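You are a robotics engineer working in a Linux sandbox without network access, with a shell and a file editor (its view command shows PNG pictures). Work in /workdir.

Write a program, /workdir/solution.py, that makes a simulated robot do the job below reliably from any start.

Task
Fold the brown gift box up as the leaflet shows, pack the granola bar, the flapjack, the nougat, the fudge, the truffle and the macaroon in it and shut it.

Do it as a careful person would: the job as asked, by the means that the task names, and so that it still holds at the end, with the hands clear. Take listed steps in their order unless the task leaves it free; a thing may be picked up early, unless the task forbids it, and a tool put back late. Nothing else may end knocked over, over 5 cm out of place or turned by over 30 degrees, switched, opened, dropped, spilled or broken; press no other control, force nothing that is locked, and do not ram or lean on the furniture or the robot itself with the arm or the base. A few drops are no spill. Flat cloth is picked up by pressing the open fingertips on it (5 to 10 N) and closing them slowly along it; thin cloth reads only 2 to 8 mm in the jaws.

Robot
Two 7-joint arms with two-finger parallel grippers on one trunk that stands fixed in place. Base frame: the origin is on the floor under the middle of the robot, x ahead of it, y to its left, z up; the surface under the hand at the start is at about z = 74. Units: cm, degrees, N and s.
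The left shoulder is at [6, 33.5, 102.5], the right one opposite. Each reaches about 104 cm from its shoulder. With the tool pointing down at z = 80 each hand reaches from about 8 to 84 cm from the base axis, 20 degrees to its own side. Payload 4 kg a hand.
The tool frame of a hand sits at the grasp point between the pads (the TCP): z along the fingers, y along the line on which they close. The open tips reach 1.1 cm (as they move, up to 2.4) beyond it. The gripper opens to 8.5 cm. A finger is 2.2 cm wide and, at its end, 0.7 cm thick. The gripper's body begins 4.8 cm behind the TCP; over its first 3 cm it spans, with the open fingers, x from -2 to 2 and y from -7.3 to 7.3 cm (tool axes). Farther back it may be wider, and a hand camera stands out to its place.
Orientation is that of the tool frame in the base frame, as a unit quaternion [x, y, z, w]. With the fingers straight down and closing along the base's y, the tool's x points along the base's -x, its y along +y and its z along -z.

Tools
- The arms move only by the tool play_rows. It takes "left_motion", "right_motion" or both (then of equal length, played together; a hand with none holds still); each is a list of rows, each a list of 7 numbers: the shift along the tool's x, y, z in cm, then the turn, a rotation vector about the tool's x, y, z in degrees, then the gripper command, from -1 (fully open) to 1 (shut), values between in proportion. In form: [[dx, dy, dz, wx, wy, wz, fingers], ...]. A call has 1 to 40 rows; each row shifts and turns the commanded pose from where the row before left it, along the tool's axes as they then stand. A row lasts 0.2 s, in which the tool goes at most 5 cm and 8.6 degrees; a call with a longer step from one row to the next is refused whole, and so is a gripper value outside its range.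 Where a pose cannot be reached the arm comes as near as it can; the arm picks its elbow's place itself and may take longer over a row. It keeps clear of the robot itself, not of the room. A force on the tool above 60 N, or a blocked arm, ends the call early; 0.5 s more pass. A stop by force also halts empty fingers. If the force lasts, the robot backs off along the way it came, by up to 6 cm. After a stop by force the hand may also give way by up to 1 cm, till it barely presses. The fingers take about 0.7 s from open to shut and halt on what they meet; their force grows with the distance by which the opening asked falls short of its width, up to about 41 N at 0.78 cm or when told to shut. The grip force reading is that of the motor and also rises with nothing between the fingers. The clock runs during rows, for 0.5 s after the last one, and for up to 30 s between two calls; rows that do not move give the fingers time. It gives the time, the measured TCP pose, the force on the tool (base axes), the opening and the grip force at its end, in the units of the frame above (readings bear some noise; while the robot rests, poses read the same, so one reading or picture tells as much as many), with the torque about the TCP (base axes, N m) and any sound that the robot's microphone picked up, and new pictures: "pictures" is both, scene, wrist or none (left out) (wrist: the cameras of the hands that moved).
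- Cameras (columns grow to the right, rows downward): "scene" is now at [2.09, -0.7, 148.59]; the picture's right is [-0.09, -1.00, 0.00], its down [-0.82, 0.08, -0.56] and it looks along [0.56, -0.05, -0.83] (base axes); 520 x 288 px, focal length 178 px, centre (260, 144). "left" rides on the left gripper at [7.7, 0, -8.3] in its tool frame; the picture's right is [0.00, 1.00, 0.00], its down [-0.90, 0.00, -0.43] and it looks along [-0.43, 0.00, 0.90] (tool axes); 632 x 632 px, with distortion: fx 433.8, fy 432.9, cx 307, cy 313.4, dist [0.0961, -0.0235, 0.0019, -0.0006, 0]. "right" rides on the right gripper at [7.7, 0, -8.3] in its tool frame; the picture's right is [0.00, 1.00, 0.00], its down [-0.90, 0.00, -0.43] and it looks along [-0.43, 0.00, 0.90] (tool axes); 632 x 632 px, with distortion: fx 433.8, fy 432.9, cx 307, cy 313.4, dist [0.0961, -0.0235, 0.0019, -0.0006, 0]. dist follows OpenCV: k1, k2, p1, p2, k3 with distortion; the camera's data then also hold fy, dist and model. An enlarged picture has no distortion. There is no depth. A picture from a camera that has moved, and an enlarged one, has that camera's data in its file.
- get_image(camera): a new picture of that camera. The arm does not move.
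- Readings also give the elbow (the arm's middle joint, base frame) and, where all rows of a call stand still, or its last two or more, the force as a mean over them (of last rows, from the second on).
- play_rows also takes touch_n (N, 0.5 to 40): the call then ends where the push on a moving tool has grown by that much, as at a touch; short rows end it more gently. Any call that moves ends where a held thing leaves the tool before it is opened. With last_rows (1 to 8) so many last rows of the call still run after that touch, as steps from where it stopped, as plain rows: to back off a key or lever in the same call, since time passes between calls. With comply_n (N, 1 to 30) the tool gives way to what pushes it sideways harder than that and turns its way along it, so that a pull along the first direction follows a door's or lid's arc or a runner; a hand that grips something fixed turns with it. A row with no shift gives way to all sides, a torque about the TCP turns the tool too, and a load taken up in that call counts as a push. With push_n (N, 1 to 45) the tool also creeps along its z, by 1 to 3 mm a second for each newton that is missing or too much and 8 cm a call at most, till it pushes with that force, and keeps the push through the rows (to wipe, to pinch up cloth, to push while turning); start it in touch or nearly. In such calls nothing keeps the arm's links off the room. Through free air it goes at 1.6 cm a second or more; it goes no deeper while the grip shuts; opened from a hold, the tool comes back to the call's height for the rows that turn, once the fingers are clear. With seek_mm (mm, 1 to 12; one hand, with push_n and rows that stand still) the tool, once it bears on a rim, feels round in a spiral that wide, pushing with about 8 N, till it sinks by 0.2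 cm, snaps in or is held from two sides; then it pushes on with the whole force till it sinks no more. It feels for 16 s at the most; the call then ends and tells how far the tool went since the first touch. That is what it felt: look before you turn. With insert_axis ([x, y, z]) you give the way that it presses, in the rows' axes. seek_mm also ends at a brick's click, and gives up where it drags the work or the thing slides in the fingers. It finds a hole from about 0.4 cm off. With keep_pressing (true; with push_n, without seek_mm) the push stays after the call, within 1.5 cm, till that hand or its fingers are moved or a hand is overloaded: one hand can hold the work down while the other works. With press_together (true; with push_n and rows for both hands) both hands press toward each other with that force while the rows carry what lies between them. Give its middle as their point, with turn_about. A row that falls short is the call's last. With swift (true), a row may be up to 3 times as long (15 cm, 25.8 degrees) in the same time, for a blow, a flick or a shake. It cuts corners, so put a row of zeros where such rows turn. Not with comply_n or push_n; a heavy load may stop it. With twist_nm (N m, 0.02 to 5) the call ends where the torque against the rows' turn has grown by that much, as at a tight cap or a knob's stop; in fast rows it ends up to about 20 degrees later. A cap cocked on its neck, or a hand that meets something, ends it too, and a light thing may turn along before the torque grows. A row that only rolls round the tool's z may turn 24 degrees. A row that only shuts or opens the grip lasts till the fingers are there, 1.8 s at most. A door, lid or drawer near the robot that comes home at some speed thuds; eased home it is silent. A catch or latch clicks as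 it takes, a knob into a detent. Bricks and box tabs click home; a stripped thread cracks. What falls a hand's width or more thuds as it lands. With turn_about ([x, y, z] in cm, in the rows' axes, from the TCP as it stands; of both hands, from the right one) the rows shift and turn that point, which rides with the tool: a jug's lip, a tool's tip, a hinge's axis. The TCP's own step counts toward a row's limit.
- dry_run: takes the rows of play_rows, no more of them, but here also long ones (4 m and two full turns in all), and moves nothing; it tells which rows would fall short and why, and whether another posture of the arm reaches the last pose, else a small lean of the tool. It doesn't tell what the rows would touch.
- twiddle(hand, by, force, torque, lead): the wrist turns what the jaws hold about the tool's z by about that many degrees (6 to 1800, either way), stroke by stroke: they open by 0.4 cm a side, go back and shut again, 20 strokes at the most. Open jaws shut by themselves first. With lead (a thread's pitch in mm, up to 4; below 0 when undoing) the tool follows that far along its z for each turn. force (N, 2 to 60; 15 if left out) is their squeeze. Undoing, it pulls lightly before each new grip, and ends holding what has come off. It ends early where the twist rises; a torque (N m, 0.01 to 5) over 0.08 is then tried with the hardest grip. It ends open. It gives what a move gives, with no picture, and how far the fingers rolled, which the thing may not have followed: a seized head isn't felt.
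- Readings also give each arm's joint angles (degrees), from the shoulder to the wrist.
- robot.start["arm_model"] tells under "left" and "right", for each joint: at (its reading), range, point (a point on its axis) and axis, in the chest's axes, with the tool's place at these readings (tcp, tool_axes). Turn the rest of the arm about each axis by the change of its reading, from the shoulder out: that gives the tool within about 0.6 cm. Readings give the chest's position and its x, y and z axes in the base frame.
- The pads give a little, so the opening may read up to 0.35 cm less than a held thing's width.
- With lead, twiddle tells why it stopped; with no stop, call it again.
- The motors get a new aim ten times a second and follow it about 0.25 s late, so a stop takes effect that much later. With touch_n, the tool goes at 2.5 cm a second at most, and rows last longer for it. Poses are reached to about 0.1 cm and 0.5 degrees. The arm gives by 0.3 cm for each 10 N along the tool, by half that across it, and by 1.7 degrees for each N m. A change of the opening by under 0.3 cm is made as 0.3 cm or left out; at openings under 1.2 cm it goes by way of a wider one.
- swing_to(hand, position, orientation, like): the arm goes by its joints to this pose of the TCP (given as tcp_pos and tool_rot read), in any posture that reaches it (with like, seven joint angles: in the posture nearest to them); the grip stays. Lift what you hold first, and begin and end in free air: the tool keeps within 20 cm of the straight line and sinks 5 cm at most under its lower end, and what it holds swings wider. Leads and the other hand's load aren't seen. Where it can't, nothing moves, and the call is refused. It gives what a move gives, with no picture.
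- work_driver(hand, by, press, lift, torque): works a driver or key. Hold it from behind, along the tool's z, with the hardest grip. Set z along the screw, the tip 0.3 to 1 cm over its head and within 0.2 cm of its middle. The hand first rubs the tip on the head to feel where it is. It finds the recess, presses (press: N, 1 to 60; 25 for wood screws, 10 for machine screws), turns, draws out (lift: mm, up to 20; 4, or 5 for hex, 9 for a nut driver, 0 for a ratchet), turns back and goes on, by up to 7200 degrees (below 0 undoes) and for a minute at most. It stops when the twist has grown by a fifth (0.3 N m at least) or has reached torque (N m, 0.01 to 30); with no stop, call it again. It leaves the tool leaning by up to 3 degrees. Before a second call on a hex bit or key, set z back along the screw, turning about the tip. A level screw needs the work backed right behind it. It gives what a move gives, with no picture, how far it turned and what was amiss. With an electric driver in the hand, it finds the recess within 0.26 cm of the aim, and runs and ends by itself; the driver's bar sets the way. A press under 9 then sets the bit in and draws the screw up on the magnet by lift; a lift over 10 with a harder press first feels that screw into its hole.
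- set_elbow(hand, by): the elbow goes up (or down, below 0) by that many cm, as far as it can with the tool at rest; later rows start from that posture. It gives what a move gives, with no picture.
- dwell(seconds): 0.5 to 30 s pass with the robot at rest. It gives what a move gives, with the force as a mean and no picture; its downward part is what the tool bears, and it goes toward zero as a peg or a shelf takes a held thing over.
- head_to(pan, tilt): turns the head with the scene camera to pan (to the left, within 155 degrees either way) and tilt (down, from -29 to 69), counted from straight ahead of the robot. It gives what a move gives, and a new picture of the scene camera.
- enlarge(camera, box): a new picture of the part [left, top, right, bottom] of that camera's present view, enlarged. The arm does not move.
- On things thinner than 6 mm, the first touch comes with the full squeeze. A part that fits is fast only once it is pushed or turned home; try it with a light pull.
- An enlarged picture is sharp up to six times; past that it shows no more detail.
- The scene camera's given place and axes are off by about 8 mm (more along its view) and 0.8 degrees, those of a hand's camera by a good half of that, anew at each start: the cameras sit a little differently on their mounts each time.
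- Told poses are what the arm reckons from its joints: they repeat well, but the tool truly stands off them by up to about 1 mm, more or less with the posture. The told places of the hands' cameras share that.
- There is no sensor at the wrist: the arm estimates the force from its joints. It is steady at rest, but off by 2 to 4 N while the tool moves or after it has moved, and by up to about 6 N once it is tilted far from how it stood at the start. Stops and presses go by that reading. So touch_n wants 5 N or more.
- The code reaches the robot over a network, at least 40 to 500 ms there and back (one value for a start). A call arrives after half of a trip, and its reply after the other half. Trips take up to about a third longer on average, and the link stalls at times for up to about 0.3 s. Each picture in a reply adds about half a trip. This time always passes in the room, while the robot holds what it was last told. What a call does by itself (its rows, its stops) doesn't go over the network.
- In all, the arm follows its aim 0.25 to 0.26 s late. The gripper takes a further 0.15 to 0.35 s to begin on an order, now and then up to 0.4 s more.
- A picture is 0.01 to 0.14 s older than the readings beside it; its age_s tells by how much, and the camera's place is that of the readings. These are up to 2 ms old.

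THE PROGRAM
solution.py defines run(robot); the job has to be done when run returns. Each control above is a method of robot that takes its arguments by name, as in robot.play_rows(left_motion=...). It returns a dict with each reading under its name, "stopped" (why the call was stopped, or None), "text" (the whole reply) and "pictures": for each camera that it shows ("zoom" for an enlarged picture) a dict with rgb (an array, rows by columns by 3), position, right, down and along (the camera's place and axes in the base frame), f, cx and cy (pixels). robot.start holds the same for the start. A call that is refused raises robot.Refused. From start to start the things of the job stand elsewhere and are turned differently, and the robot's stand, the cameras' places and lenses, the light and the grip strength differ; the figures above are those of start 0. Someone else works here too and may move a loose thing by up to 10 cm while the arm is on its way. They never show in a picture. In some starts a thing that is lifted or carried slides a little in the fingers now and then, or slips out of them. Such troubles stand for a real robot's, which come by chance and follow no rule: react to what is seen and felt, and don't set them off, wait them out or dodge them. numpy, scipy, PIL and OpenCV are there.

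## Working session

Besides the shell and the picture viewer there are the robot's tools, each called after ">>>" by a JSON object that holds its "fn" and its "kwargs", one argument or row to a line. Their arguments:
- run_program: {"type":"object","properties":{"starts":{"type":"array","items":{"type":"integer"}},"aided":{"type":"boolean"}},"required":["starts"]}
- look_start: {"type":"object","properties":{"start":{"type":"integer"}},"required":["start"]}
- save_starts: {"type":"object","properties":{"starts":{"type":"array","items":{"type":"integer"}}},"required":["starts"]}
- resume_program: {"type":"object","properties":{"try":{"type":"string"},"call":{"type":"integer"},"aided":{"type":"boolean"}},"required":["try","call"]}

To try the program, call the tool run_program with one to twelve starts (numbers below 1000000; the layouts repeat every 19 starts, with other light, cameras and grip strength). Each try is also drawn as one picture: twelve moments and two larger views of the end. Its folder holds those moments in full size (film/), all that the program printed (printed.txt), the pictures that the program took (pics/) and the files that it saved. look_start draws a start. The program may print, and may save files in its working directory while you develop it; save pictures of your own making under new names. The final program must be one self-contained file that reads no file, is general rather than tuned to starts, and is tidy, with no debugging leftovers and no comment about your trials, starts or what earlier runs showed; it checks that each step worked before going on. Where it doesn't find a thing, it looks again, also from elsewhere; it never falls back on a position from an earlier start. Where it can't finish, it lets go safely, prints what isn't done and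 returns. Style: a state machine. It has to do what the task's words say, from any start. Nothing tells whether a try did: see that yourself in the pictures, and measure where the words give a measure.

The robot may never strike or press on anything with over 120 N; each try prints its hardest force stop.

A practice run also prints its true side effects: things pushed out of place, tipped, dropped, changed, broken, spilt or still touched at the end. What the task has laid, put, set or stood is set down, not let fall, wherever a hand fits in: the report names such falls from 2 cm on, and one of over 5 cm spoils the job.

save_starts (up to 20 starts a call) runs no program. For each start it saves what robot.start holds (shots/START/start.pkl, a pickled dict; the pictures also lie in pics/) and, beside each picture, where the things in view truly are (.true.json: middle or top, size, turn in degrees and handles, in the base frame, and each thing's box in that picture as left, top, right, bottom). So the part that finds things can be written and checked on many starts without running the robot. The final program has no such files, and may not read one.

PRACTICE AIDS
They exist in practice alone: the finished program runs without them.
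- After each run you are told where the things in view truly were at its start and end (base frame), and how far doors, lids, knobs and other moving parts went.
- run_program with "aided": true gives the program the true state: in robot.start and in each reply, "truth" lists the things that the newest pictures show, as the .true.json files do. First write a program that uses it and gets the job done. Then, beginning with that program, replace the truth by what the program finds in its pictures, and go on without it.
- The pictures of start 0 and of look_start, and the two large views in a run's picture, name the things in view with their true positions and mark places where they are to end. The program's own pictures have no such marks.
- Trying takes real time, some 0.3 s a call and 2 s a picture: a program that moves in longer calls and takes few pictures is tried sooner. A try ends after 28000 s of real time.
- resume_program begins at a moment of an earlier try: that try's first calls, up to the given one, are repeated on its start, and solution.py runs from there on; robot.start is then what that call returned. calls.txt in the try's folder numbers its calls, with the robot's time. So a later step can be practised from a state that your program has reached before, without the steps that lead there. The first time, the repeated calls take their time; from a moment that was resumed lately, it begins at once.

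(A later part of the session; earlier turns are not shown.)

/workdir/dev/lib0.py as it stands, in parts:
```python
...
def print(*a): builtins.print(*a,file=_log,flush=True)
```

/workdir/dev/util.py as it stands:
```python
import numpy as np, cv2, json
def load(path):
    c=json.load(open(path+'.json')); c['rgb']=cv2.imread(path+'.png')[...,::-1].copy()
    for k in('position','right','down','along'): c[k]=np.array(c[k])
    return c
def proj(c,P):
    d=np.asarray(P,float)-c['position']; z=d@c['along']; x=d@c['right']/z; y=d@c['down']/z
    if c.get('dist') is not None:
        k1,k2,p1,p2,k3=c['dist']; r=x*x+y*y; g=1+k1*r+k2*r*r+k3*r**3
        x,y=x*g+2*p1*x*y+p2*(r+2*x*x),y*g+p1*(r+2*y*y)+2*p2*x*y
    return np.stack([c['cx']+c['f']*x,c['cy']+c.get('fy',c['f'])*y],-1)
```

```bash
cd /workdir && cat dev/t1.py; for f in dev/e7.py dev/e13.py dev/e14.py dev/e15.py; do echo "#### $f"; cat $f; done
```

```text
class Job:
    def __init__(s,robot):
        s.robot=Spy(robot); s.arms=Arms(s.robot)
        if 'inside' not in s.robot.fresh: s.robot.get_image(camera='scene')
        s.box=s.robot.frame()
        s.F,s.K=('right','left')[::s.box.side]
    def see(s,cam):
        s.robot.get_image(camera=cam); trace('see',s.robot.ang())
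    def zoom(s,c=(0,0,2),half=16):
        cam=s.robot.start['pictures'].get('scene') if s.robot.start.get('pictures') else None
        if cam is None:
            if not hasattr(s,'cam'): s.cam=s.robot.get_image(camera='scene')['pictures']['scene']
            cam=s.cam
        d=s.box.world(c)-cam['position']; z=d@cam['along']; u=cam['cx']+cam['f']*(d@cam['right'])/z; v=cam['cy']+cam['f']*(d@cam['down'])/z; h=half*cam['f']/z
        s.robot.enlarge(camera='scene',box=[int(u-h*1.5),int(v-h*.83),int(u+h*1.5),int(v+h*.83)]); trace('zoom',s.robot.ang())
    def rep(s,h,tag=''):
        a=s.arms
        trace(tag,'tip',s.box.local(tip_of(a.measured(h))),'lag',a.lag(h)@s.box.axes,'F',a.force(h)@s.box.axes,'op',a.reading[h+'_opening'],'elb',round(a.reading['right_elbow'][1]),s.robot.ang())
    def goto(s,h,pose,height=8,**k): return s.arms.move(h,s.arms.route(h,pose,74+height),**k)
    def own(s,h): return Y if h==s.K else -Y
    def hold(s,h,x,y,lean=45,depth=1.4,height=8):
        p=s.box.pose((x,y,1.6),leaning(s.own(h),lean),X,0)
        s.goto(h,p,height)
        s.arms.move(h,[shifted(p,-Z*(1.3-0.65*cos_sin(lean)[1]+depth))],step=0.5); s.rep(h,'hold')
    def park(s,h,y=22,z=14):
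        s.goto(h,s.box.pose(s.own(h)*y+Z*z,-Z,X,0),height=z)
    def push_arc(s,at,length,a0,a1,bite=1.1):
        w=[]
        for t in np.linspace(a0,a1,int(abs(a1-a0)/9)+2):
            c,n=cos_sin(t)
            if t<90: w.append(at(length*c+0.15*n,max(0.15,0.15+length*n-bite)))
            else: w.append(at((length-bite)*c+0.15*n,0.15+(length-bite)*n-0.15*c))
        return w
    def side(s,h,sg,y,T=146):
        a=s.arms; out=sg*X; e=s.own(h); L=4.85; hinge=out*8.65+e*y
        def two(ra,za,rb,zb,dy=0):
            pa=hinge+out*ra+Z*za-e*2.65; pb=hinge+out*rb+Z*zb+e*2.65; u=unit(pb-pa)
            along=unit(-Z+u*u[2]); n=np.cross(u,along); n*=np.sign(n@out)
            return s.box.pose((pa+pb)/2+n*1.1+e*dy,along,n*sg,4.)
        s.goto(h,two(L+.7,1.2,L+1.3,1.2),7)
        a.move(h,[two(L+.7,-.2,L+1.3,-.2),two(L-.5,-.2,L+.1,-.2)],step=.4,rest=1); s.rep(h,'edge')
        lag=a.lag(h)@s.box.axes; hinge=hinge+out*(lag@out-.43); z=lag[2]-.2
        a.move(h,[two(L-.63,z-.1,L,z-.1),two(L-.7,z+.9,L-.1,z+.15)],step=.2,rest=1); s.rep(h,'A up')
        a.move(h,[two(L-.7,z+.9,L-.7,z+.15),two(L-.2,z+.9,L-.8,z+.15),two(L-.2,z+.15,L-.8,z+.15)],step=.2,rest=1); s.rep(h,'B in')
        w=[]
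        for t in (14,19,24,30,36,43,50):
            c,n=cos_sin(t); r=L*c-np.interp(t,[25,50],[.7,.3]); w.append(two(r,z+L*n-.7,r,z+L*n-.7))
        at=lambda r,zz: two(r,z+zz,r,z+zz)
        a.move(h,w+s.push_arc(at,L,60,T)); a.wait(7); s.rep(h,'over')
        a.move(h,s.push_arc(at,L,T,70)[::2]+[at(2.2,L+1)]); s.rep(h,'rest')
    def sides(s,T):
        s.hold('left',0,s.own('left')[1]*0.5)
        for sg in (1,-1):
            s.box=s.robot.frame()
            s.side('right',sg,4,T[sg<0])
    def ear(s,h,sg,T,lean=0):
        e=s.own(h); along=leaning(e,lean); w=[]
        for t in np.linspace(-35,T,17):
            c,n=cos_sin(t); d=e*c-sg*X*n; back=sg*X*c+e*n
            w.append(s.box.pose(sg*X*8.8+e*7.83+d*3.7+back*(0.15+1.1*abs(back[0])+0.65*abs(back[1]))+Z*1.8,along,X,0))
        s.goto(h,w[0],7); s.arms.move(h,w); s.arms.wait(5); s.rep(h,'ear')
        s.arms.move(h,w[:6:-2]); s.rep(h,'rest')
    def ears(s,T=152):
        s.box=s.robot.frame()
        for sg in (-1,1): s.ear('right',sg,T)
        s.park('right',10); s.park('left',15); s.hold('right',0,s.own('right')[1]*6,lean=0,depth=1.); s.box=s.robot.frame()
        for sg in (-1,1): s.ear('left',sg,T,15)
        s.park('left',15); s.park('right',12)
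    def jaw(s,e,r,z,gap=0.,lean=0,x=0.):
        """inner finger's inner tip edge at distance r from the box middle along e; the other finger is farther out"""
        along=leaning(e,lean); across=unit(e-along*(e@along))
        return s.box.pose(X*x+e*r+Z*z+across*gap/2,along,X,gap)
    def lift_chain(s,h,out,L,top,press=.5):
        a=s.arms; e=X; hinge=out*8.15
        def two(ra,za,rb,zb):
            pa=hinge+out*ra+Z*za-e*2.65; pb=hinge+out*rb+Z*zb+e*2.65; u=unit(pb-pa)
            along=unit(-Z+u*u[2]); n=np.cross(u,along); n*=np.sign(n@out)
            return s.box.pose((pa+pb)/2+n*1.1,along,-n,4.)
        s.goto(h,two(L+.8,1.2,L+1.4,1.2),7)
        a.move(h,[two(L+.8,-.2,L+1.4,-.2),two(L-.4,-.2,L+.2,-.2)],step=.4,rest=1); s.rep(h,'edge')
        lag=a.lag(h)@s.box.axes; hinge=hinge+out*(lag@out-.33); z=lag[2]-.2; R=L-press
        a.move(h,[two(R,z-.1,R+.6,z-.1),two(R-.05,z+1.1,R+.55,z+.15)],step=.2,rest=1); s.rep(h,'A up')
        a.move(h,[two(R-.05,z+1.1,R-.05,z+.15),two(R+.5,z+1.1,R-.1,z+.15),two(R+.5,z+.15,R-.1,z+.15)],step=.2,rest=1); s.rep(h,'B in')
        at=lambda r,zz: two(r,z+zz,r,z+zz)
        a.move(h,[at(L*cos_sin(t)[0]-np.interp(t,[25,50],[press,.3]),L*cos_sin(t)[1]-.9) for t in np.linspace(8,top,14)],rest=3); s.rep(h,'lifted')
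        return at
    def front_up(s):
        a=s.arms; h=s.F; s.box=s.robot.frame()
        s.hold(s.K,0,3.5,lean=45 if s.K=='left' else 0,depth=1.7); L=10.15
        at=s.lift_chain(h,-Y,L,48)
        a.move(h,[at(L*cos_sin(t)[0]+d,L*cos_sin(t)[1]-.9) for t,d in ((40,0),(30,.3),(20,1),(20,2.5))],step=1.5); s.rep(h,'off')
        at=lambda r,z: s.jaw(-Y,8.15+1.4+r,z,0)
        a.move(h,glide(h,a.aim[h],at(12,2))+[at(L*cos_sin(t)[0],L*cos_sin(t)[1]-1.6) for t in range(20,91,7)]); s.rep(h,'up')
    def roll(s):
        a=s.arms; h=s.F
        a.move(h,[s.jaw(-Y,r,z) for r,z in ((7.5,8.3),(6.3,7.5),(5.4,6.5),(4.8,5.5))],step=.6); s.rep(h,'roll')
        for i,(r,z) in enumerate(((4.6,4.5),(4.6,3.6),(4.8,2.8),(5.1,2.1),(5.5,1.6),(6.0,1.2),(6.5,1.1),(7,1.1),(7.5,1.1))):
            a.move(h,[s.jaw(-Y,r,z)],step=.3,rest=1); s.rep(h,'roll')
        s.zoom((0,-6,3),9)
        a.move(h,[s.jaw(-Y,5,2),s.jaw(-Y,4.5,4),s.jaw(-Y,4.5,11)],step=1,rest=4); s.rep(h,'open'); s.zoom((0,-6,3),9)
    def ratchet(s,h,hinge,out,L,cam,press=.72,up=.8):
        a=s.arms; e=np.cross(Z,out)
        def two(ra,za,rb,zb,lean=0):
            pa=hinge+out*ra+Z*za-e*2.65; pb=hinge+out*rb+Z*zb+e*2.65; u=unit(pb-pa)
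            d=leaning(out,lean); along=unit(d-u*(u@d)); n=np.cross(u,along); n*=np.sign(n@out)
            return s.box.pose((pa+pb)/2+n*1.1,along,n*cam,4.)
        s.goto(h,two(L+.8,1.2,L+1.4,1.2),7)
        a.move(h,[two(L+.8,-.2,L+1.4,-.2),two(L-.45,-.2,L+.15,-.2)],step=.4,rest=1); s.rep(h,'edge')
        lag=a.lag(h)@s.box.axes; hinge=hinge+out*(lag@out-.38); z=lag[2]-.2; R=L-press
        a.move(h,[two(R,z-.1,R+.6,z-.1),two(R-.07,z+up,R+.53,z+.15),two(R-.07,z+up,R-.07,z+.15),two(R+.45,z+up,R-.15,z+.15),two(R+.45,z+.15,R-.15,z+.15)],step=.2,rest=1); s.rep(h,'B in')
        return lambda r,zz,lean=0: two(r,z+zz,r,z+zz,lean)
    def crease(s,h,hinge,out,L,cam,T,wait=6,lean=0):
        a=s.arms; at=s.ratchet(h,hinge,out,L,cam)
        w=[at(L*cos_sin(t)[0]-np.interp(t,[25,50],[.7,.3]),L*cos_sin(t)[1]-.7) for t in (16,20,25,30,36,43,50)]
        at2=lambda r,z: at(r,z,lean)
        a.move(h,w+s.push_arc(at2,L,60,T,bite=.9)); a.wait(wait); s.rep(h,'over')
        a.move(h,s.push_arc(at2,L,T,60,bite=.9)[::2]+[at(2.6,L+1)]); s.rep(h,'rest')
    def lid_parts(s,W,T):
        s.park('right',0,10); s.park('left',15,10); s.box=s.robot.frame()
        s.hold('left',0,21.9+3.5*s.own('left')[1],lean=45)
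        for sg in (1,-1):
            s.box=s.robot.frame(); s.crease('right',X*sg*8.2+Y*21.9,X*sg,4.,sg,W)
        s.goto('right',s.box.pose((0,8,10),-Z,X,0),10); s.park('left',34,10)
        s.hold('right',0,17,lean=0,depth=1.3); s.box=s.robot.frame()
        s.crease('left',Y*28.26,Y,4.,1,T,lean=15)
    def back_up(s):
        a=s.arms; h=s.K; L=20.26
        s.hold('right',0,0,lean=0,depth=1.3); s.box=s.robot.frame()
        at=s.ratchet(h,Y*8.15,Y,L,1,press=.5,up=1.1)
        a.move(h,[at(L*cos_sin(t)[0]-np.interp(t,[25,50],[.5,.2]),L*cos_sin(t)[1]-np.interp(t,[40,80],[.9,1.6]),np.interp(t,[40,80],[0,15])) for t in np.linspace(4,88,26)],rest=3); s.rep(h,'back up')
        return at
#### dev/e7.py
def run(robot):
    s=Job(robot); v=int(round(s.box.origin[0]))
    s.arms.play({h:s.arms.route(h,s.box.pose(s.own(h)*d+Z*16,-Z,X,0),92) for h,d in(('right',6),('left',16))})
    s.sides({40:(160,160),37:(170,170)}[v]); s.ears(); s.front_up(); s.roll()
#### dev/e13.py
def lidpose(s,l,d=13.5,lean=0,bw=90):
    c,n=cos_sin(bw+l); cb,nb=cos_sin(bw)
    y=8.15+4.8*cb+d*c+.15*n; z=.15+4.8*nb+d*n-.15*c
    off=np.interp(bw+l-lean,[90,135],[1.25,.65])
    return s.box.pose((0,y+off*cos_sin(lean)[0],z-off*cos_sin(lean)[1]),leaning(Y,lean),X,0)
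def back(s,y,z,lean=0):
    c,n=cos_sin(lean)
    return s.box.pose((0,y-5.5*c,z-5.5*n),leaning(-Y,lean),X,8.5)
def step7(s):
    a=s.arms; h='left'
    def two(ra,za,rb,zb,dy=0):
        pa=np.array([ra,24.25+dy,za]); pb=np.array([rb,18.95+dy,zb]); u=unit(pb-pa)
        along=unit(-Z+u*u[2]); n=np.cross(u,along); n*=np.sign(n[0])
        return s.box.pose((pa+pb)/2+n*1.1,along,n,4.)
    L=12.2
    s.goto(h,two(L+.8,1.2,L+1.4,1.2),7)
    a.move(h,[two(L+.8,-.2,L+1.4,-.2),two(L-.45,-.2,L+.15,-.2)],step=.4,rest=1); s.rep(h,'edge')
    lag=a.lag(h)@s.box.axes; R=L+lag[0]-.38-.55; z=lag[2]-.2
    a.move(h,[two(R+.1,z-.1,R+.7,z-.1),two(R+.1,z+1.6,R+.7,z+.15),two(R+.1,z+1.6,R+.1,z+.15),two(R+.7,z+1.6,R,z+.15),two(R+.7,z+.15,R,z+.15)],step=.2,rest=1); s.rep(h,'B in')
    P=lambda t,d=0: two(R+.7+d-min(t,25)*.006,z+10.5*cos_sin(t)[1]-.75,R+d-min(t,25)*.006,z+10.5*cos_sin(t)[1]-.75,10.5*cos_sin(t)[0]-10.5)
    for ts in ((7,10,15,20,25),(30,35,40,45),(52,60,68,75),(83,91)):
        a.move(h,[P(t) for t in ts],rest=1); s.rep(h,'lift')
    s.zoom((0,6,8),16)
    a.move(h,[P(t) for t in range(85,10,-10)]); s.rep(h,'lower')
    a.move(h,[P(15,2)]); s.rep(h,'off')
def run(robot):
    s=Job(robot); a=s.arms; h='left'
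    s.park('right',6,10); s.park('left',20,10); s.box=s.robot.frame()
    s.hold('right',-2,1.5,lean=0,depth=2); s.box=s.robot.frame()
    step7(s)
    s.goto('left',s.box.pose((0,23,14),-Z,X,0),14)
    p=s.box.pose((0,25.4,1.6),leaning(Y,45),X,0)
    a.move('left',[s.box.pose((0,24.5,7),-Z,X,0),p],step=2); s.rep('left','down')
    a.move('left',[shifted(p,-Z*(1.3-0.46+1.6))],step=.5); s.rep('left','hold'); a.wait(5)
    a.move('right',[s.box.pose((-2,2,5),-Z,X,0),s.box.pose((0,3,10),-Z,X,0),s.box.pose((0,6,14),-Z,X,0)],step=1); s.rep('right','let go'); s.zoom((0,8,5),16)
    for sg in (1,-1):
        s.crease('right',X*sg*8.2+Y*21.9,X*sg,4.,sg,162)
    s.hold('right',0,16.5,lean=0,depth=1.5); s.park('left',34,10)
    s.crease('left',Y*28.26,Y,4.,1,117,lean=0); s.park('left',34,16)
    a.move('right',[s.box.pose((0,16,4),-Z,X,0),s.box.pose((0,14,9),-Z,X,0),s.box.pose((0,8,14),-Z,X,0)],step=.6); s.rep('right','let go')
    s.hold('right',-2,-4.5,lean=0,depth=1.3); s.box=s.robot.frame(); s.zoom((0,8,5),16); L=20.26
    nar=lambda r,z: s.box.pose((0,8.15+1.1+r,z),-Z,Y,0)
    s.goto(h,nar(L+3,.3),10)
    a.move(h,[nar(L-.3,.3)],step=.5); s.rep(h,'touch')
    a.move(h,[nar(L*cos_sin(t)[0]-np.interp(t,[20,45],[.3,.0]),max(.3,L*cos_sin(t)[1]-2)) for t in np.linspace(6,90,26)],rest=1); s.rep(h,'back up')
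    a.move(h,[lidpose(s,0),lidpose(s,10)]); a.wait(4); s.rep(h,'held')
    a.move(h,[lidpose(s,0,bw=b) for b in (80,70,60,50,40)]); s.rep(h,'back')
    s.goto('right',s.box.pose((0,-14,9),-Z,X,0),8); a.move('right',[back(s,-9,7,10)],rest=3); a.move('right',[back(s,-9,2,10),back(s,-8.3,2,10)])
    a.move(h,[lidpose(s,0,d=d,bw=b) for b,d in ((50,13.5),(60,13.5),(70,13),(80,12.3),(90,11.5))]); s.rep(h,'up')
    for l in (20,35,42,49,56):
        a.move(h,[lidpose(s,l,11.5)],step=1,rest=1); s.rep(h,f'shut {l}')
    s.zoom((0,-1,8),13)
    a.move('right',[back(s,-11.5,3,10),back(s,-11.5,6.4,10)],step=1); s.rep(h,'free')
    a.move(h,[lidpose(s,64,11.5,10),lidpose(s,74,11.5,20)],step=1,rest=1); s.rep(h,'74')
    a.move('right',[back(s,-7.1,6.4,10)],step=.5,rest=1); s.rep('right','tuck'); s.zoom((0,-3,6),10)
    a.play({h:[lidpose(s,80,11.5,20)],'right':[back(s,-7.4,5.6,10)]},step=.4,rest=1); s.rep(h,'80')
    a.move('right',[back(s,-14,7,0)]); s.rep(h,'80')
    for l in (84,88,90,93):
        a.move(h,[lidpose(s,l,11.5,20)],step=.5,rest=1); s.rep(h,f'shut {l}')
    a.wait(8); a.move(h,[lidpose(s,80,11.5,20)],step=.5,rest=2); s.rep(h,'off'); s.park(h,20,22); a.wait(10); s.zoom((0,0,5),11)
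#### dev/e14.py
def lidpose(s,l,d=13.5,lean=0,bw=90):
    c,n=cos_sin(bw+l); cb,nb=cos_sin(bw)
    y=8.15+4.8*cb+d*c+.15*n; z=.15+4.8*nb+d*n-.15*c
    off=np.interp(bw+l-lean,[90,135],[1.25,.65])
    return s.box.pose((0,y+off*cos_sin(lean)[0],z-off*cos_sin(lean)[1]),leaning(Y,lean),X,0)
def back(s,y,z,lean=0):
    c,n=cos_sin(lean)
    return s.box.pose((0,y-5.5*c,z-5.5*n),leaning(-Y,lean),X,8.5)
def run(robot):
    s=Job(robot); a=s.arms; h='left'
    a.move(h,[lidpose(s,0,bw=b) for b in (80,70,60,50,40)]+[s.box.pose((0,33,10),-Z,X,0)]); s.rep(h,'back')
    s.goto('right',s.box.pose((0,-14,9),-Z,X,0),9); s.see('scene'); s.box=s.robot.frame()
    s.goto('right',s.box.pose((0,-14,9),-Z,X,0),8); a.move('right',[back(s,-9,7,10)],rest=3); a.move('right',[back(s,-9,2,10),back(s,-8.3,2,10)]); s.rep('right','stop')
    def span(l,d,lean,bw=90):
        c,n=cos_sin(bw+l); cb,nb=cos_sin(bw); cl,nl=cos_sin(lean)
        y=8.15+4.8*cb+d*c+.15*n; z=.15+4.8*nb+d*n-.15*c
        off=4+np.interp(bw+l+lean,[90,135],[1.25,.65])
        return s.box.pose((0,y+off*cl,z-off*nl),leaning(Y,lean),X,8)
    a.move(h,[span(0,15,0,20)],rest=2)
    a.move(h,[span(0,13.5,0,b) for b in range(30,91,10)]); s.rep(h,'up')
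    for l,d,lean in ((20,12,12),(35,10.5,22),(48,9,27),(57,8.1,27)):
        a.move(h,[span(l,d,lean)],step=1,rest=1); s.rep(h,f'shut {l}')
    a.wait(3); s.zoom((0,0,8),13)
    a.move('right',[back(s,-11.5,3,10),back(s,-11.5,7.2,10)],step=1); s.rep(h,'free')
    a.move(h,[span(64,8.1,27),span(71.5,8.1,27)],step=.5,rest=1); s.rep(h,'71')
    a.move('right',[back(s,-8.3,7.1,10),back(s,-7.4,6.5,10),back(s,-6.4,6.3,10)],step=.5,rest=1); s.rep('right','tuck'); s.rep(h,'tuck'); s.zoom((0,0,6),11)
    a.play({h:[span(81,8,27)],'right':[back(s,-6.9,5.6,10)]},step=.3,rest=1); s.rep(h,'81')
    a.move('right',[back(s,-14,7,0)]); s.rep(h,'81')
    for l,lean in ((86,22),(90,18),(93,15)):
        a.move(h,[span(l,8,lean)],step=.5,rest=1); s.rep(h,f'shut {l}')
    a.wait(8); a.move(h,[span(75,7.5,15)],step=.5,rest=2); s.rep(h,'off'); s.park(h,20,22); a.wait(20); s.zoom((0,0,5),11)
#### dev/e15.py
SL={'granola bar':(-3.4,-.2,1),'nougat':(3.6,-.3,1),'truffle':(-2.95,-4.3,0),'macaroon':(2.95,-4.3,0),'fudge':(-2.95,4.4,0),'flapjack':(2.9,4.1,0)}
def run(robot):
    s=Job(robot); a=s.arms
    a.move('left',[s.box.pose((0,20,16),-Z,X,0),s.box.pose((0,33,12),-Z,X,0)])
    s.goto('right',s.box.pose((0,-14,9),-Z,X,0),9)
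    T=Frame([0,0,74.]); home=lambda h: s.goto(h,T.pose((27,33*(1 if h=='left' else -1),24),-Z,X,0),24)
    home('left'); home('right'); s.rep('right','home'); s.see('scene'); s.box=s.robot.frame(); things=dict(s.robot.fresh)
    s.robot.enlarge(camera='scene',box=[130,60,400,210])
    for n,(x,y,k) in SL.items():
        t=things[n]; c=np.array(t['centre']); h='left' if c[1]>0 else 'right'; w=t['size'][0]
        pref=-90 if h=='left' else 90
        opts=[t['yaw']+90,t['yaw']-90]+([t['yaw'],t['yaw']+180] if n=='fudge' else [])+([pref] if n in('truffle','macaroon') else [])
        cam=heading(min(opts,key=lambda o:abs(wrap(o-pref))))
        P=lambda z,g: T.pose((c[0],c[1],z),-Z,cam,g)
        s.goto(h,P(6,w+2.5),20); s.robot.get_image(camera=h)
        a.move(h,[P(.5,w+2.5)],step=2)
        for d in (.6,.3,0,-.3,-.6):
            a.move(h,[P(.5,w+d)],rest=3); trace(n,'ask',round(w+d,2),'op',a.reading[h+'_opening'],'f',a.reading[h+'_finger_force'])
        g=w-.6; a.move(h,[P(8,g)]); s.robot.get_image(camera=h); s.rep(h,'lifted')
        Q=lambda z,g: s.box.pose((x,y,z),-Z,X if k else -s.own(h),g)
        s.goto(h,Q(6,g),20); a.move(h,[Q(1.5,g)],step=2); a.move(h,[Q(.8,g)],step=.4); s.rep(h,'down')
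        a.move(h,[Q(.8,w+.8)],rest=3); s.rep(h,'open'); a.move(h,[Q(20,w+.8)]); 
        if h=='left' or n=='fudge': home(h)
    s.zoom((0,4,3),14)
```

```bash
cd /workdir && ls start0/pics shots/0 pics | head -40; ls runs/033_start9 runs/033_start9/pics; cat shots/0/*scene*.true.json 2>/dev/null | head -c 3000; ls shots/0/*
```

```text
pics:

shots/0:
pics
start.pkl

start0/pics:
000_left.json
000_left.png
000_right.json
000_right.png
000_scene.json
000_scene.png
runs/033_start9:
calls.txt
film
film.png
log.txt
pics
printed.txt
solution.py

runs/033_start9/pics:
175_scene.json
175_scene.png
176_zoom.json
176_zoom.png
178_left.json
178_left.png
186_left.json
186_left.png
195_right.json
195_right.png
204_right.json
204_right.png
211_right.json
211_right.png
220_right.json
220_right.png
227_right.json
227_right.png
236_right.json
236_right.png
243_right.json
243_right.png
252_right.json
252_right.png
261_left.json
261_left.png
269_left.json
269_left.png
276_scene.json
276_scene.png
277_zoom.json
277_zoom.png
shots/0/start.pkl

shots/0/pics:
000_left.json
000_left.png
000_left.true.json
000_right.json
000_right.png
000_right.true.json
000_scene.json
000_scene.png
000_scene.true.json
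```

View /workdir/tmp/all.png

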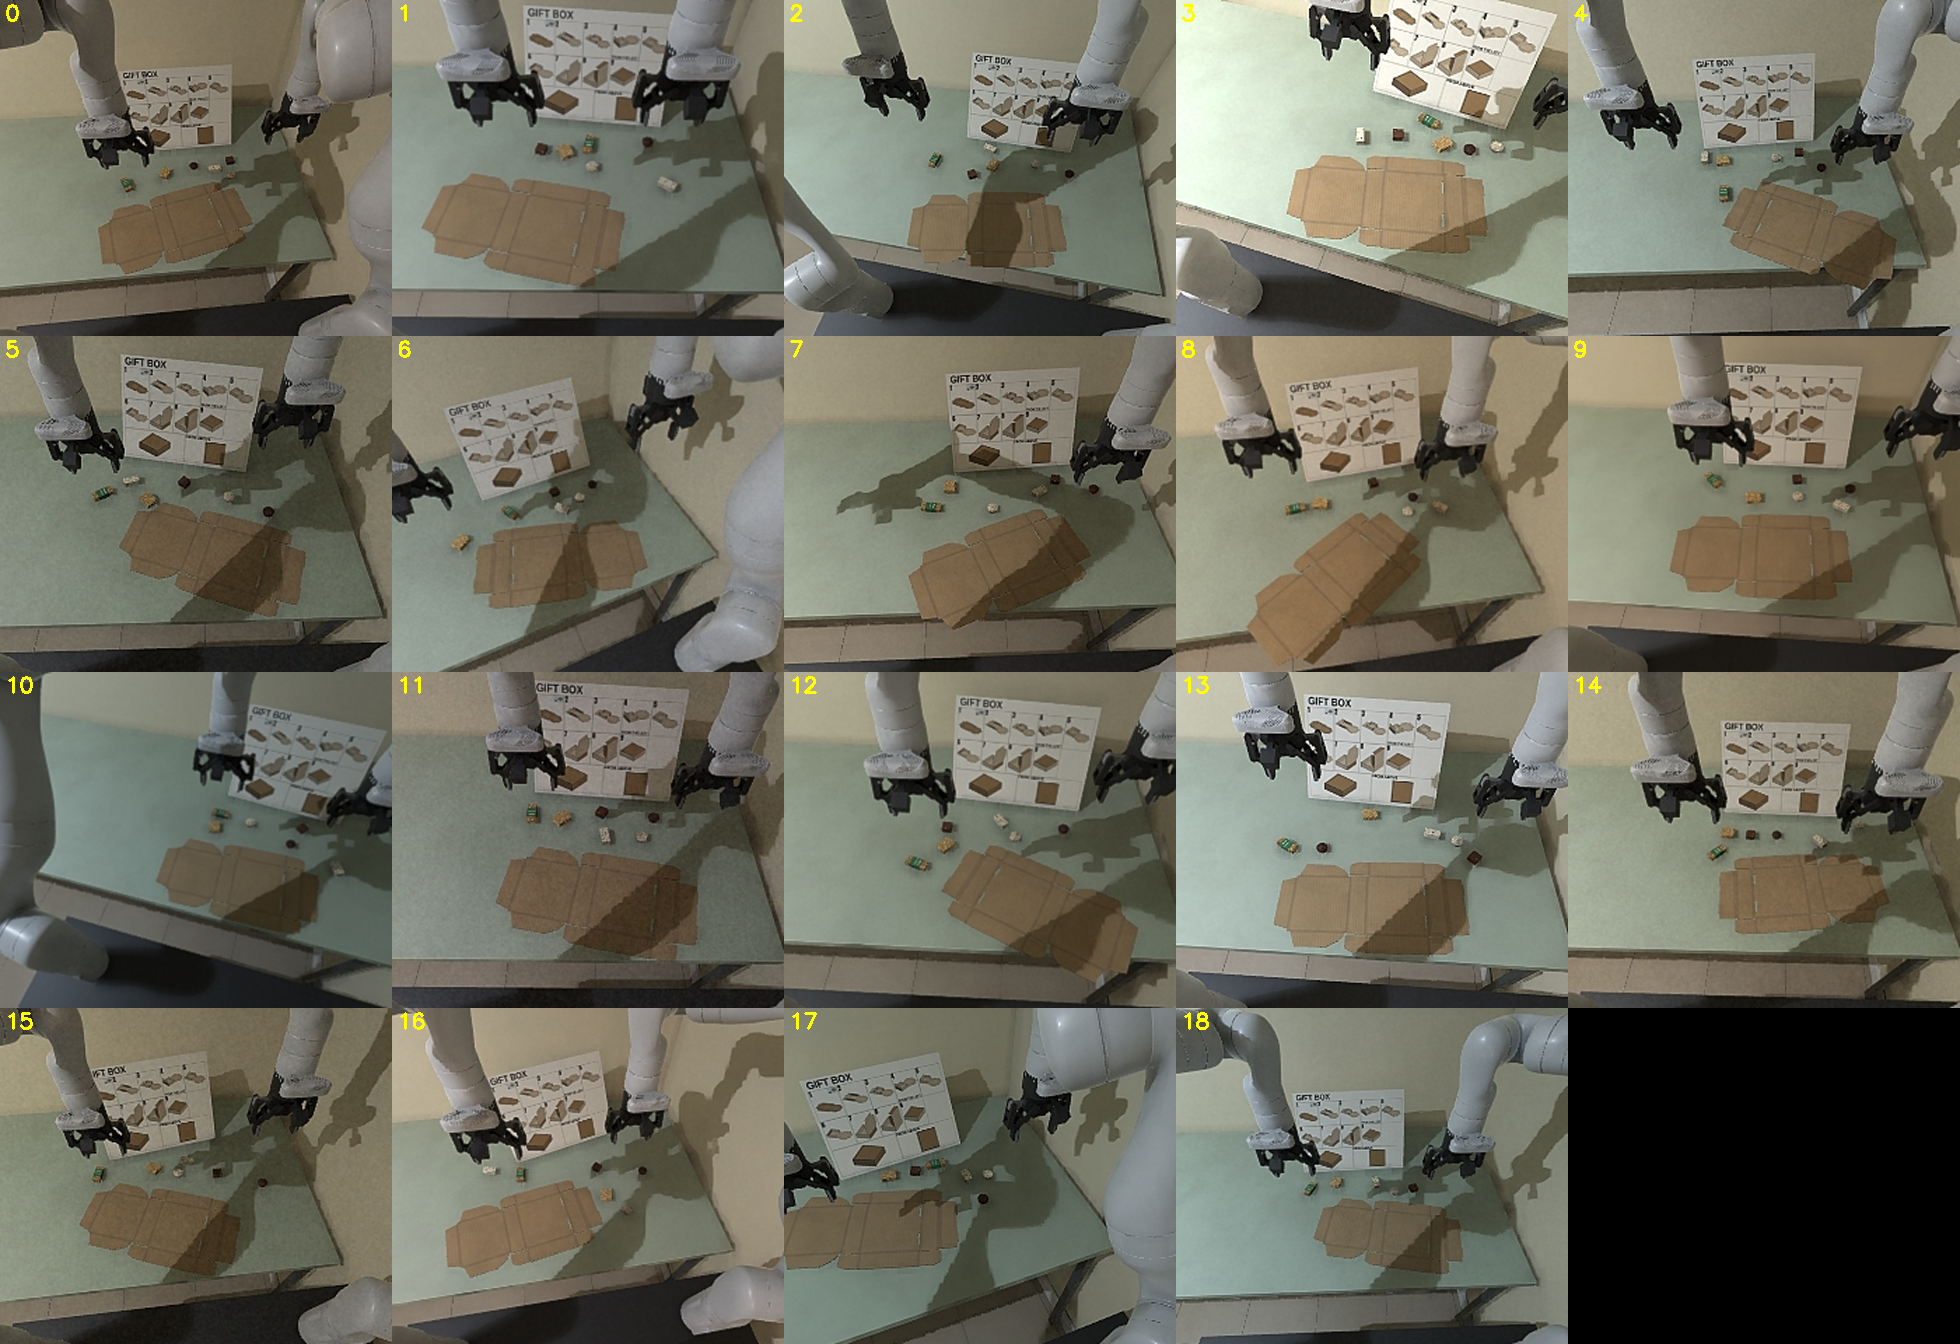

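```bash
cd /workdir && ls runs/02[1-9]*/pics/*zoom.png runs/03*/pics/*zoom.png | tr '\n' ' '; python - <<'E'
import json
for i in range(19):
    c=json.load(open(f'/workdir/shots/{i}/pics/000_scene.json')); t=json.load(open(f'/workdir/shots/{i}/pics/000_scene.true.json'))
    th=t['things'] if isinstance(t,dict) else t
    print(i,round(c['f']),c['cx'],c['cy'],[round(v,1) for v in c['position']],c.get('dist'),[k['name'] for k in th if 'gift' not in k['name'] and k['name'] not in('granola bar','flapjack','nougat','fudge','truffle','macaroon')])
print(json.dumps(th[0])); print(t.keys() if isinstance(t,dict) else '')
E
```

```text
runs/021_start13/pics/081_zoom.png runs/021_start13/pics/083_zoom.png runs/021_start9/pics/081_zoom.png runs/021_start9/pics/084_zoom.png runs/022_start9/pics/091_zoom.png runs/022_start9/pics/093_zoom.png runs/023_start9/pics/106_zoom.png runs/024_start9/pics/139_zoom.png runs/024_start9/pics/147_zoom.png runs/024_start9/pics/153_zoom.png runs/024_start9/pics/157_zoom.png runs/024_start9/pics/164_zoom.png runs/024_start9/pics/169_zoom.png runs/025_start9/pics/120_zoom.png runs/025_start9/pics/122_zoom.png runs/025_start9/pics/129_zoom.png runs/025_start9/pics/145_zoom.png runs/025_start9/pics/160_zoom.png runs/026_start9/pics/121_zoom.png runs/026_start9/pics/124_zoom.png runs/026_start9/pics/131_zoom.png runs/026_start9/pics/161_zoom.png runs/027_start9/pics/172_zoom.png runs/027_start9/pics/180_zoom.png runs/027_start9/pics/185_zoom.png runs/027_start9/pics/189_zoom.png runs/027_start9/pics/192_zoom.png runs/028_start9/pics/198_zoom.png runs/028_start9/pics/201_zoom.png runs/028_start9/pics/203_zoom.png runs/028_start9/pics/215_zoom.png runs/029_start9/pics/197_zoom.png runs/029_start9/pics/200_zoom.png runs/029_start9/pics/202_zoom.png runs/029_start9/pics/214_zoom.png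 runs/030_start9/pics/121_zoom.png runs/030_start9/pics/130_zoom.png runs/030_start9/pics/162_zoom.png runs/030_start9/pics/179_zoom.png runs/030_start9/pics/184_zoom.png runs/030_start9/pics/196_zoom.png runs/031_start9/pics/184_zoom.png runs/031_start9/pics/188_zoom.png runs/031_start9/pics/200_zoom.png runs/032_start9/pics/186_zoom.png runs/032_start9/pics/190_zoom.png runs/032_start9/pics/202_zoom.png runs/033_start9/pics/176_zoom.png runs/033_start9/pics/277_zoom.png 0 178 260.0 144.0 [2.1, -0.7, 148.6] None []
1 232 260.0 144.0 [1.7, 0.0, 148.2] None []
2 174 260.0 144.0 [1.4, 1.3, 148.0] None []
3 229 260.0 144.0 [0.9, 2.0, 147.7] None []
4 199 260.0 144.0 [2.3, -0.2, 148.8] None []
5 218 260.0 144.0 [1.6, -0.3, 148.0] None []
6 201 260.0 144.0 [1.5, -3.0, 148.6] None []
7 207 260.0 144.0 [2.0, -0.3, 148.4] None []
8 211 260.0 144.0 [2.0, -1.1, 148.5] None []
9 207 260.0 144.0 [1.7, 0.5, 148.2] None []
10 182 260.0 144.0 [1.1, 1.8, 147.8] None []
11 227 260.0 144.0 [1.8, -0.0, 148.2] None []
12 225 260.0 144.0 [1.9, 0.4, 148.4] None []
13 214 260.0 144.0 [1.8, 0.4, 148.2] None []
14 203 260.0 144.0 [2.1, 0.2, 148.5] None []
15 183 260.0 144.0 [1.7, -0.8, 148.2] None []
16 175 260.0 144.0 [1.6, -1.2, 148.2] None []
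17 226 260.0 144.0 [2.1, -2.8, 149.2] None []
18 172 260.0 144.0 [2.3, -0.3, 148.8] None []
{"name": "brown gift box", "centre": [46.6, -14.1, 74.1], "size": [17.3, 16.3, 0.3], "yaw": -10.0, "tilt": 0, "foot_top_z": [74.0, 74.3], "box": [267, 145, 302, 179]}
dict_keys(['time_s', 'things'])
```

```bash
cd /workdir && dev/mont 3 1.0 runs/022_start9/pics/093_zoom.png runs/023_start9/pics/106_zoom.png runs/026_start9/pics/121_zoom.png runs/030_start9/pics/130_zoom.png runs/030_start9/pics/162_zoom.png runs/032_start9/pics/186_zoom.png runs/032_start9/pics/202_zoom.png runs/033_start9/pics/176_zoom.png runs/033_start9/pics/277_zoom.png
```

```text
(no output)
```

View /workdir/tmp/a.png

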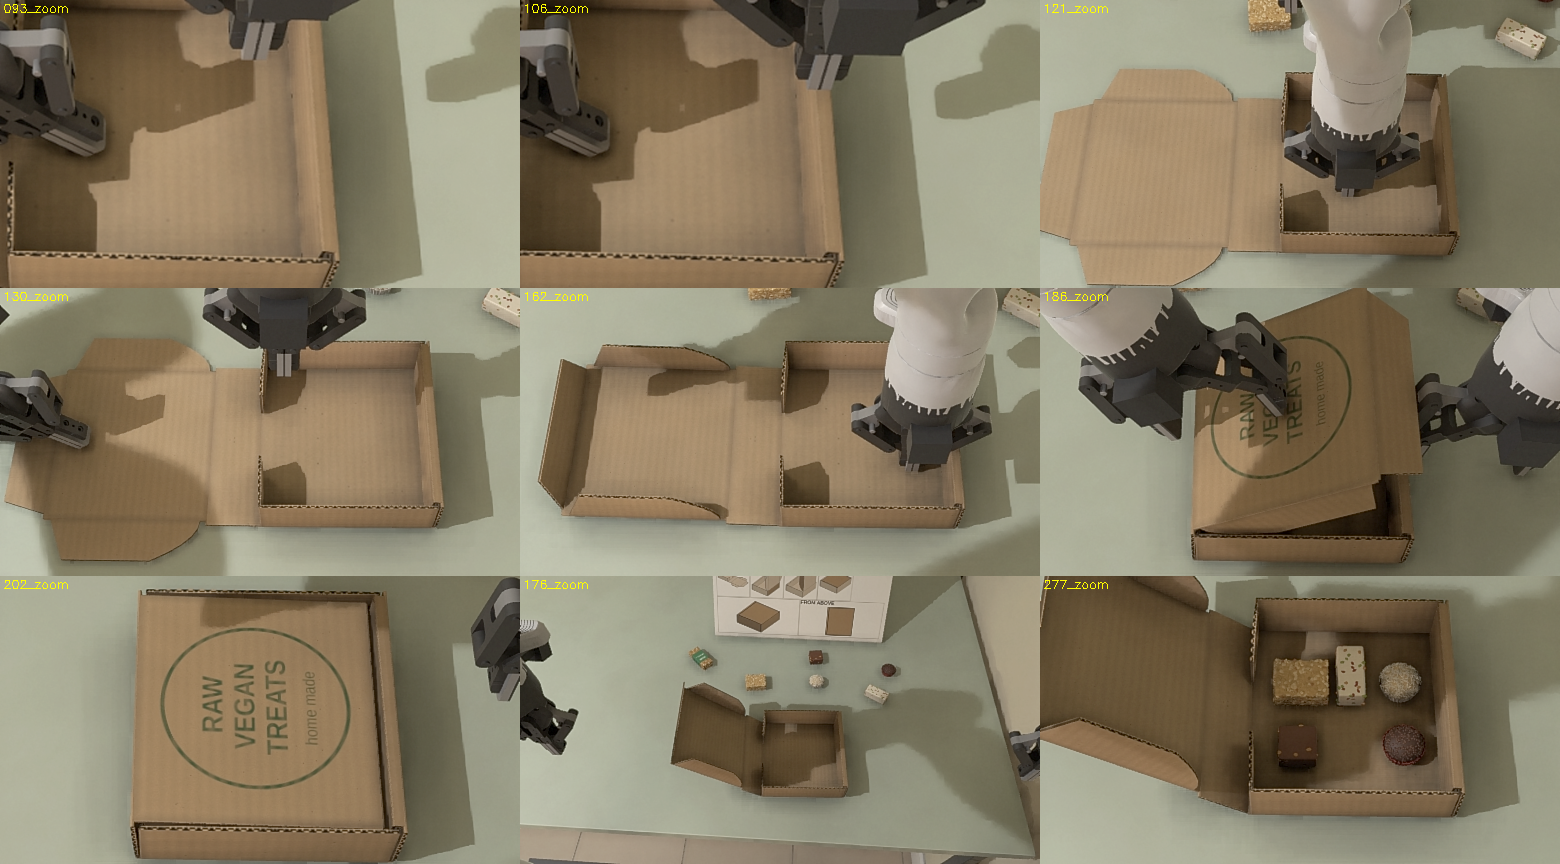

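```bash
cd /workdir && cat > tmp/tab.py <<'E'
import sys; sys.path.insert(0,'/workdir/dev')
from util import *
ims=[]
xs=np.arange(100,0,-.4); ys=np.arange(80,-70,-.4)
G=np.stack(np.broadcast_arrays(xs[:,None],ys[None,:],74.),-1)
for i in range(19):
    c=load(f'shots/{i}/pics/000_scene'); uv=proj(c,G).astype(np.float32)
    im=cv2.remap(c['rgb'],uv[...,0],uv[...,1],cv2.INTER_LINEAR)[...,::-1].copy()
    for x in range(20,100,20): cv2.line(im,(0,int((100-x)/.4)),(999,int((100-x)/.4)),(90,90,90),1)
    for y in range(-60,80,20): cv2.line(im,(int((80-y)/.4),0),(int((80-y)/.4),999),(0,0,255) if y==0 else (90,90,90),1)
    cv2.putText(im,str(i),(3,15),0,.5,(0,255,255),1); ims.append(im)
ims.append(ims[0]*0)
cv2.imwrite('tmp/a.png',np.vstack([np.hstack(ims[i:i+5]) for i in range(0,20,5)]))
E
python tmp/tab.py
```

```text
(no output)
```

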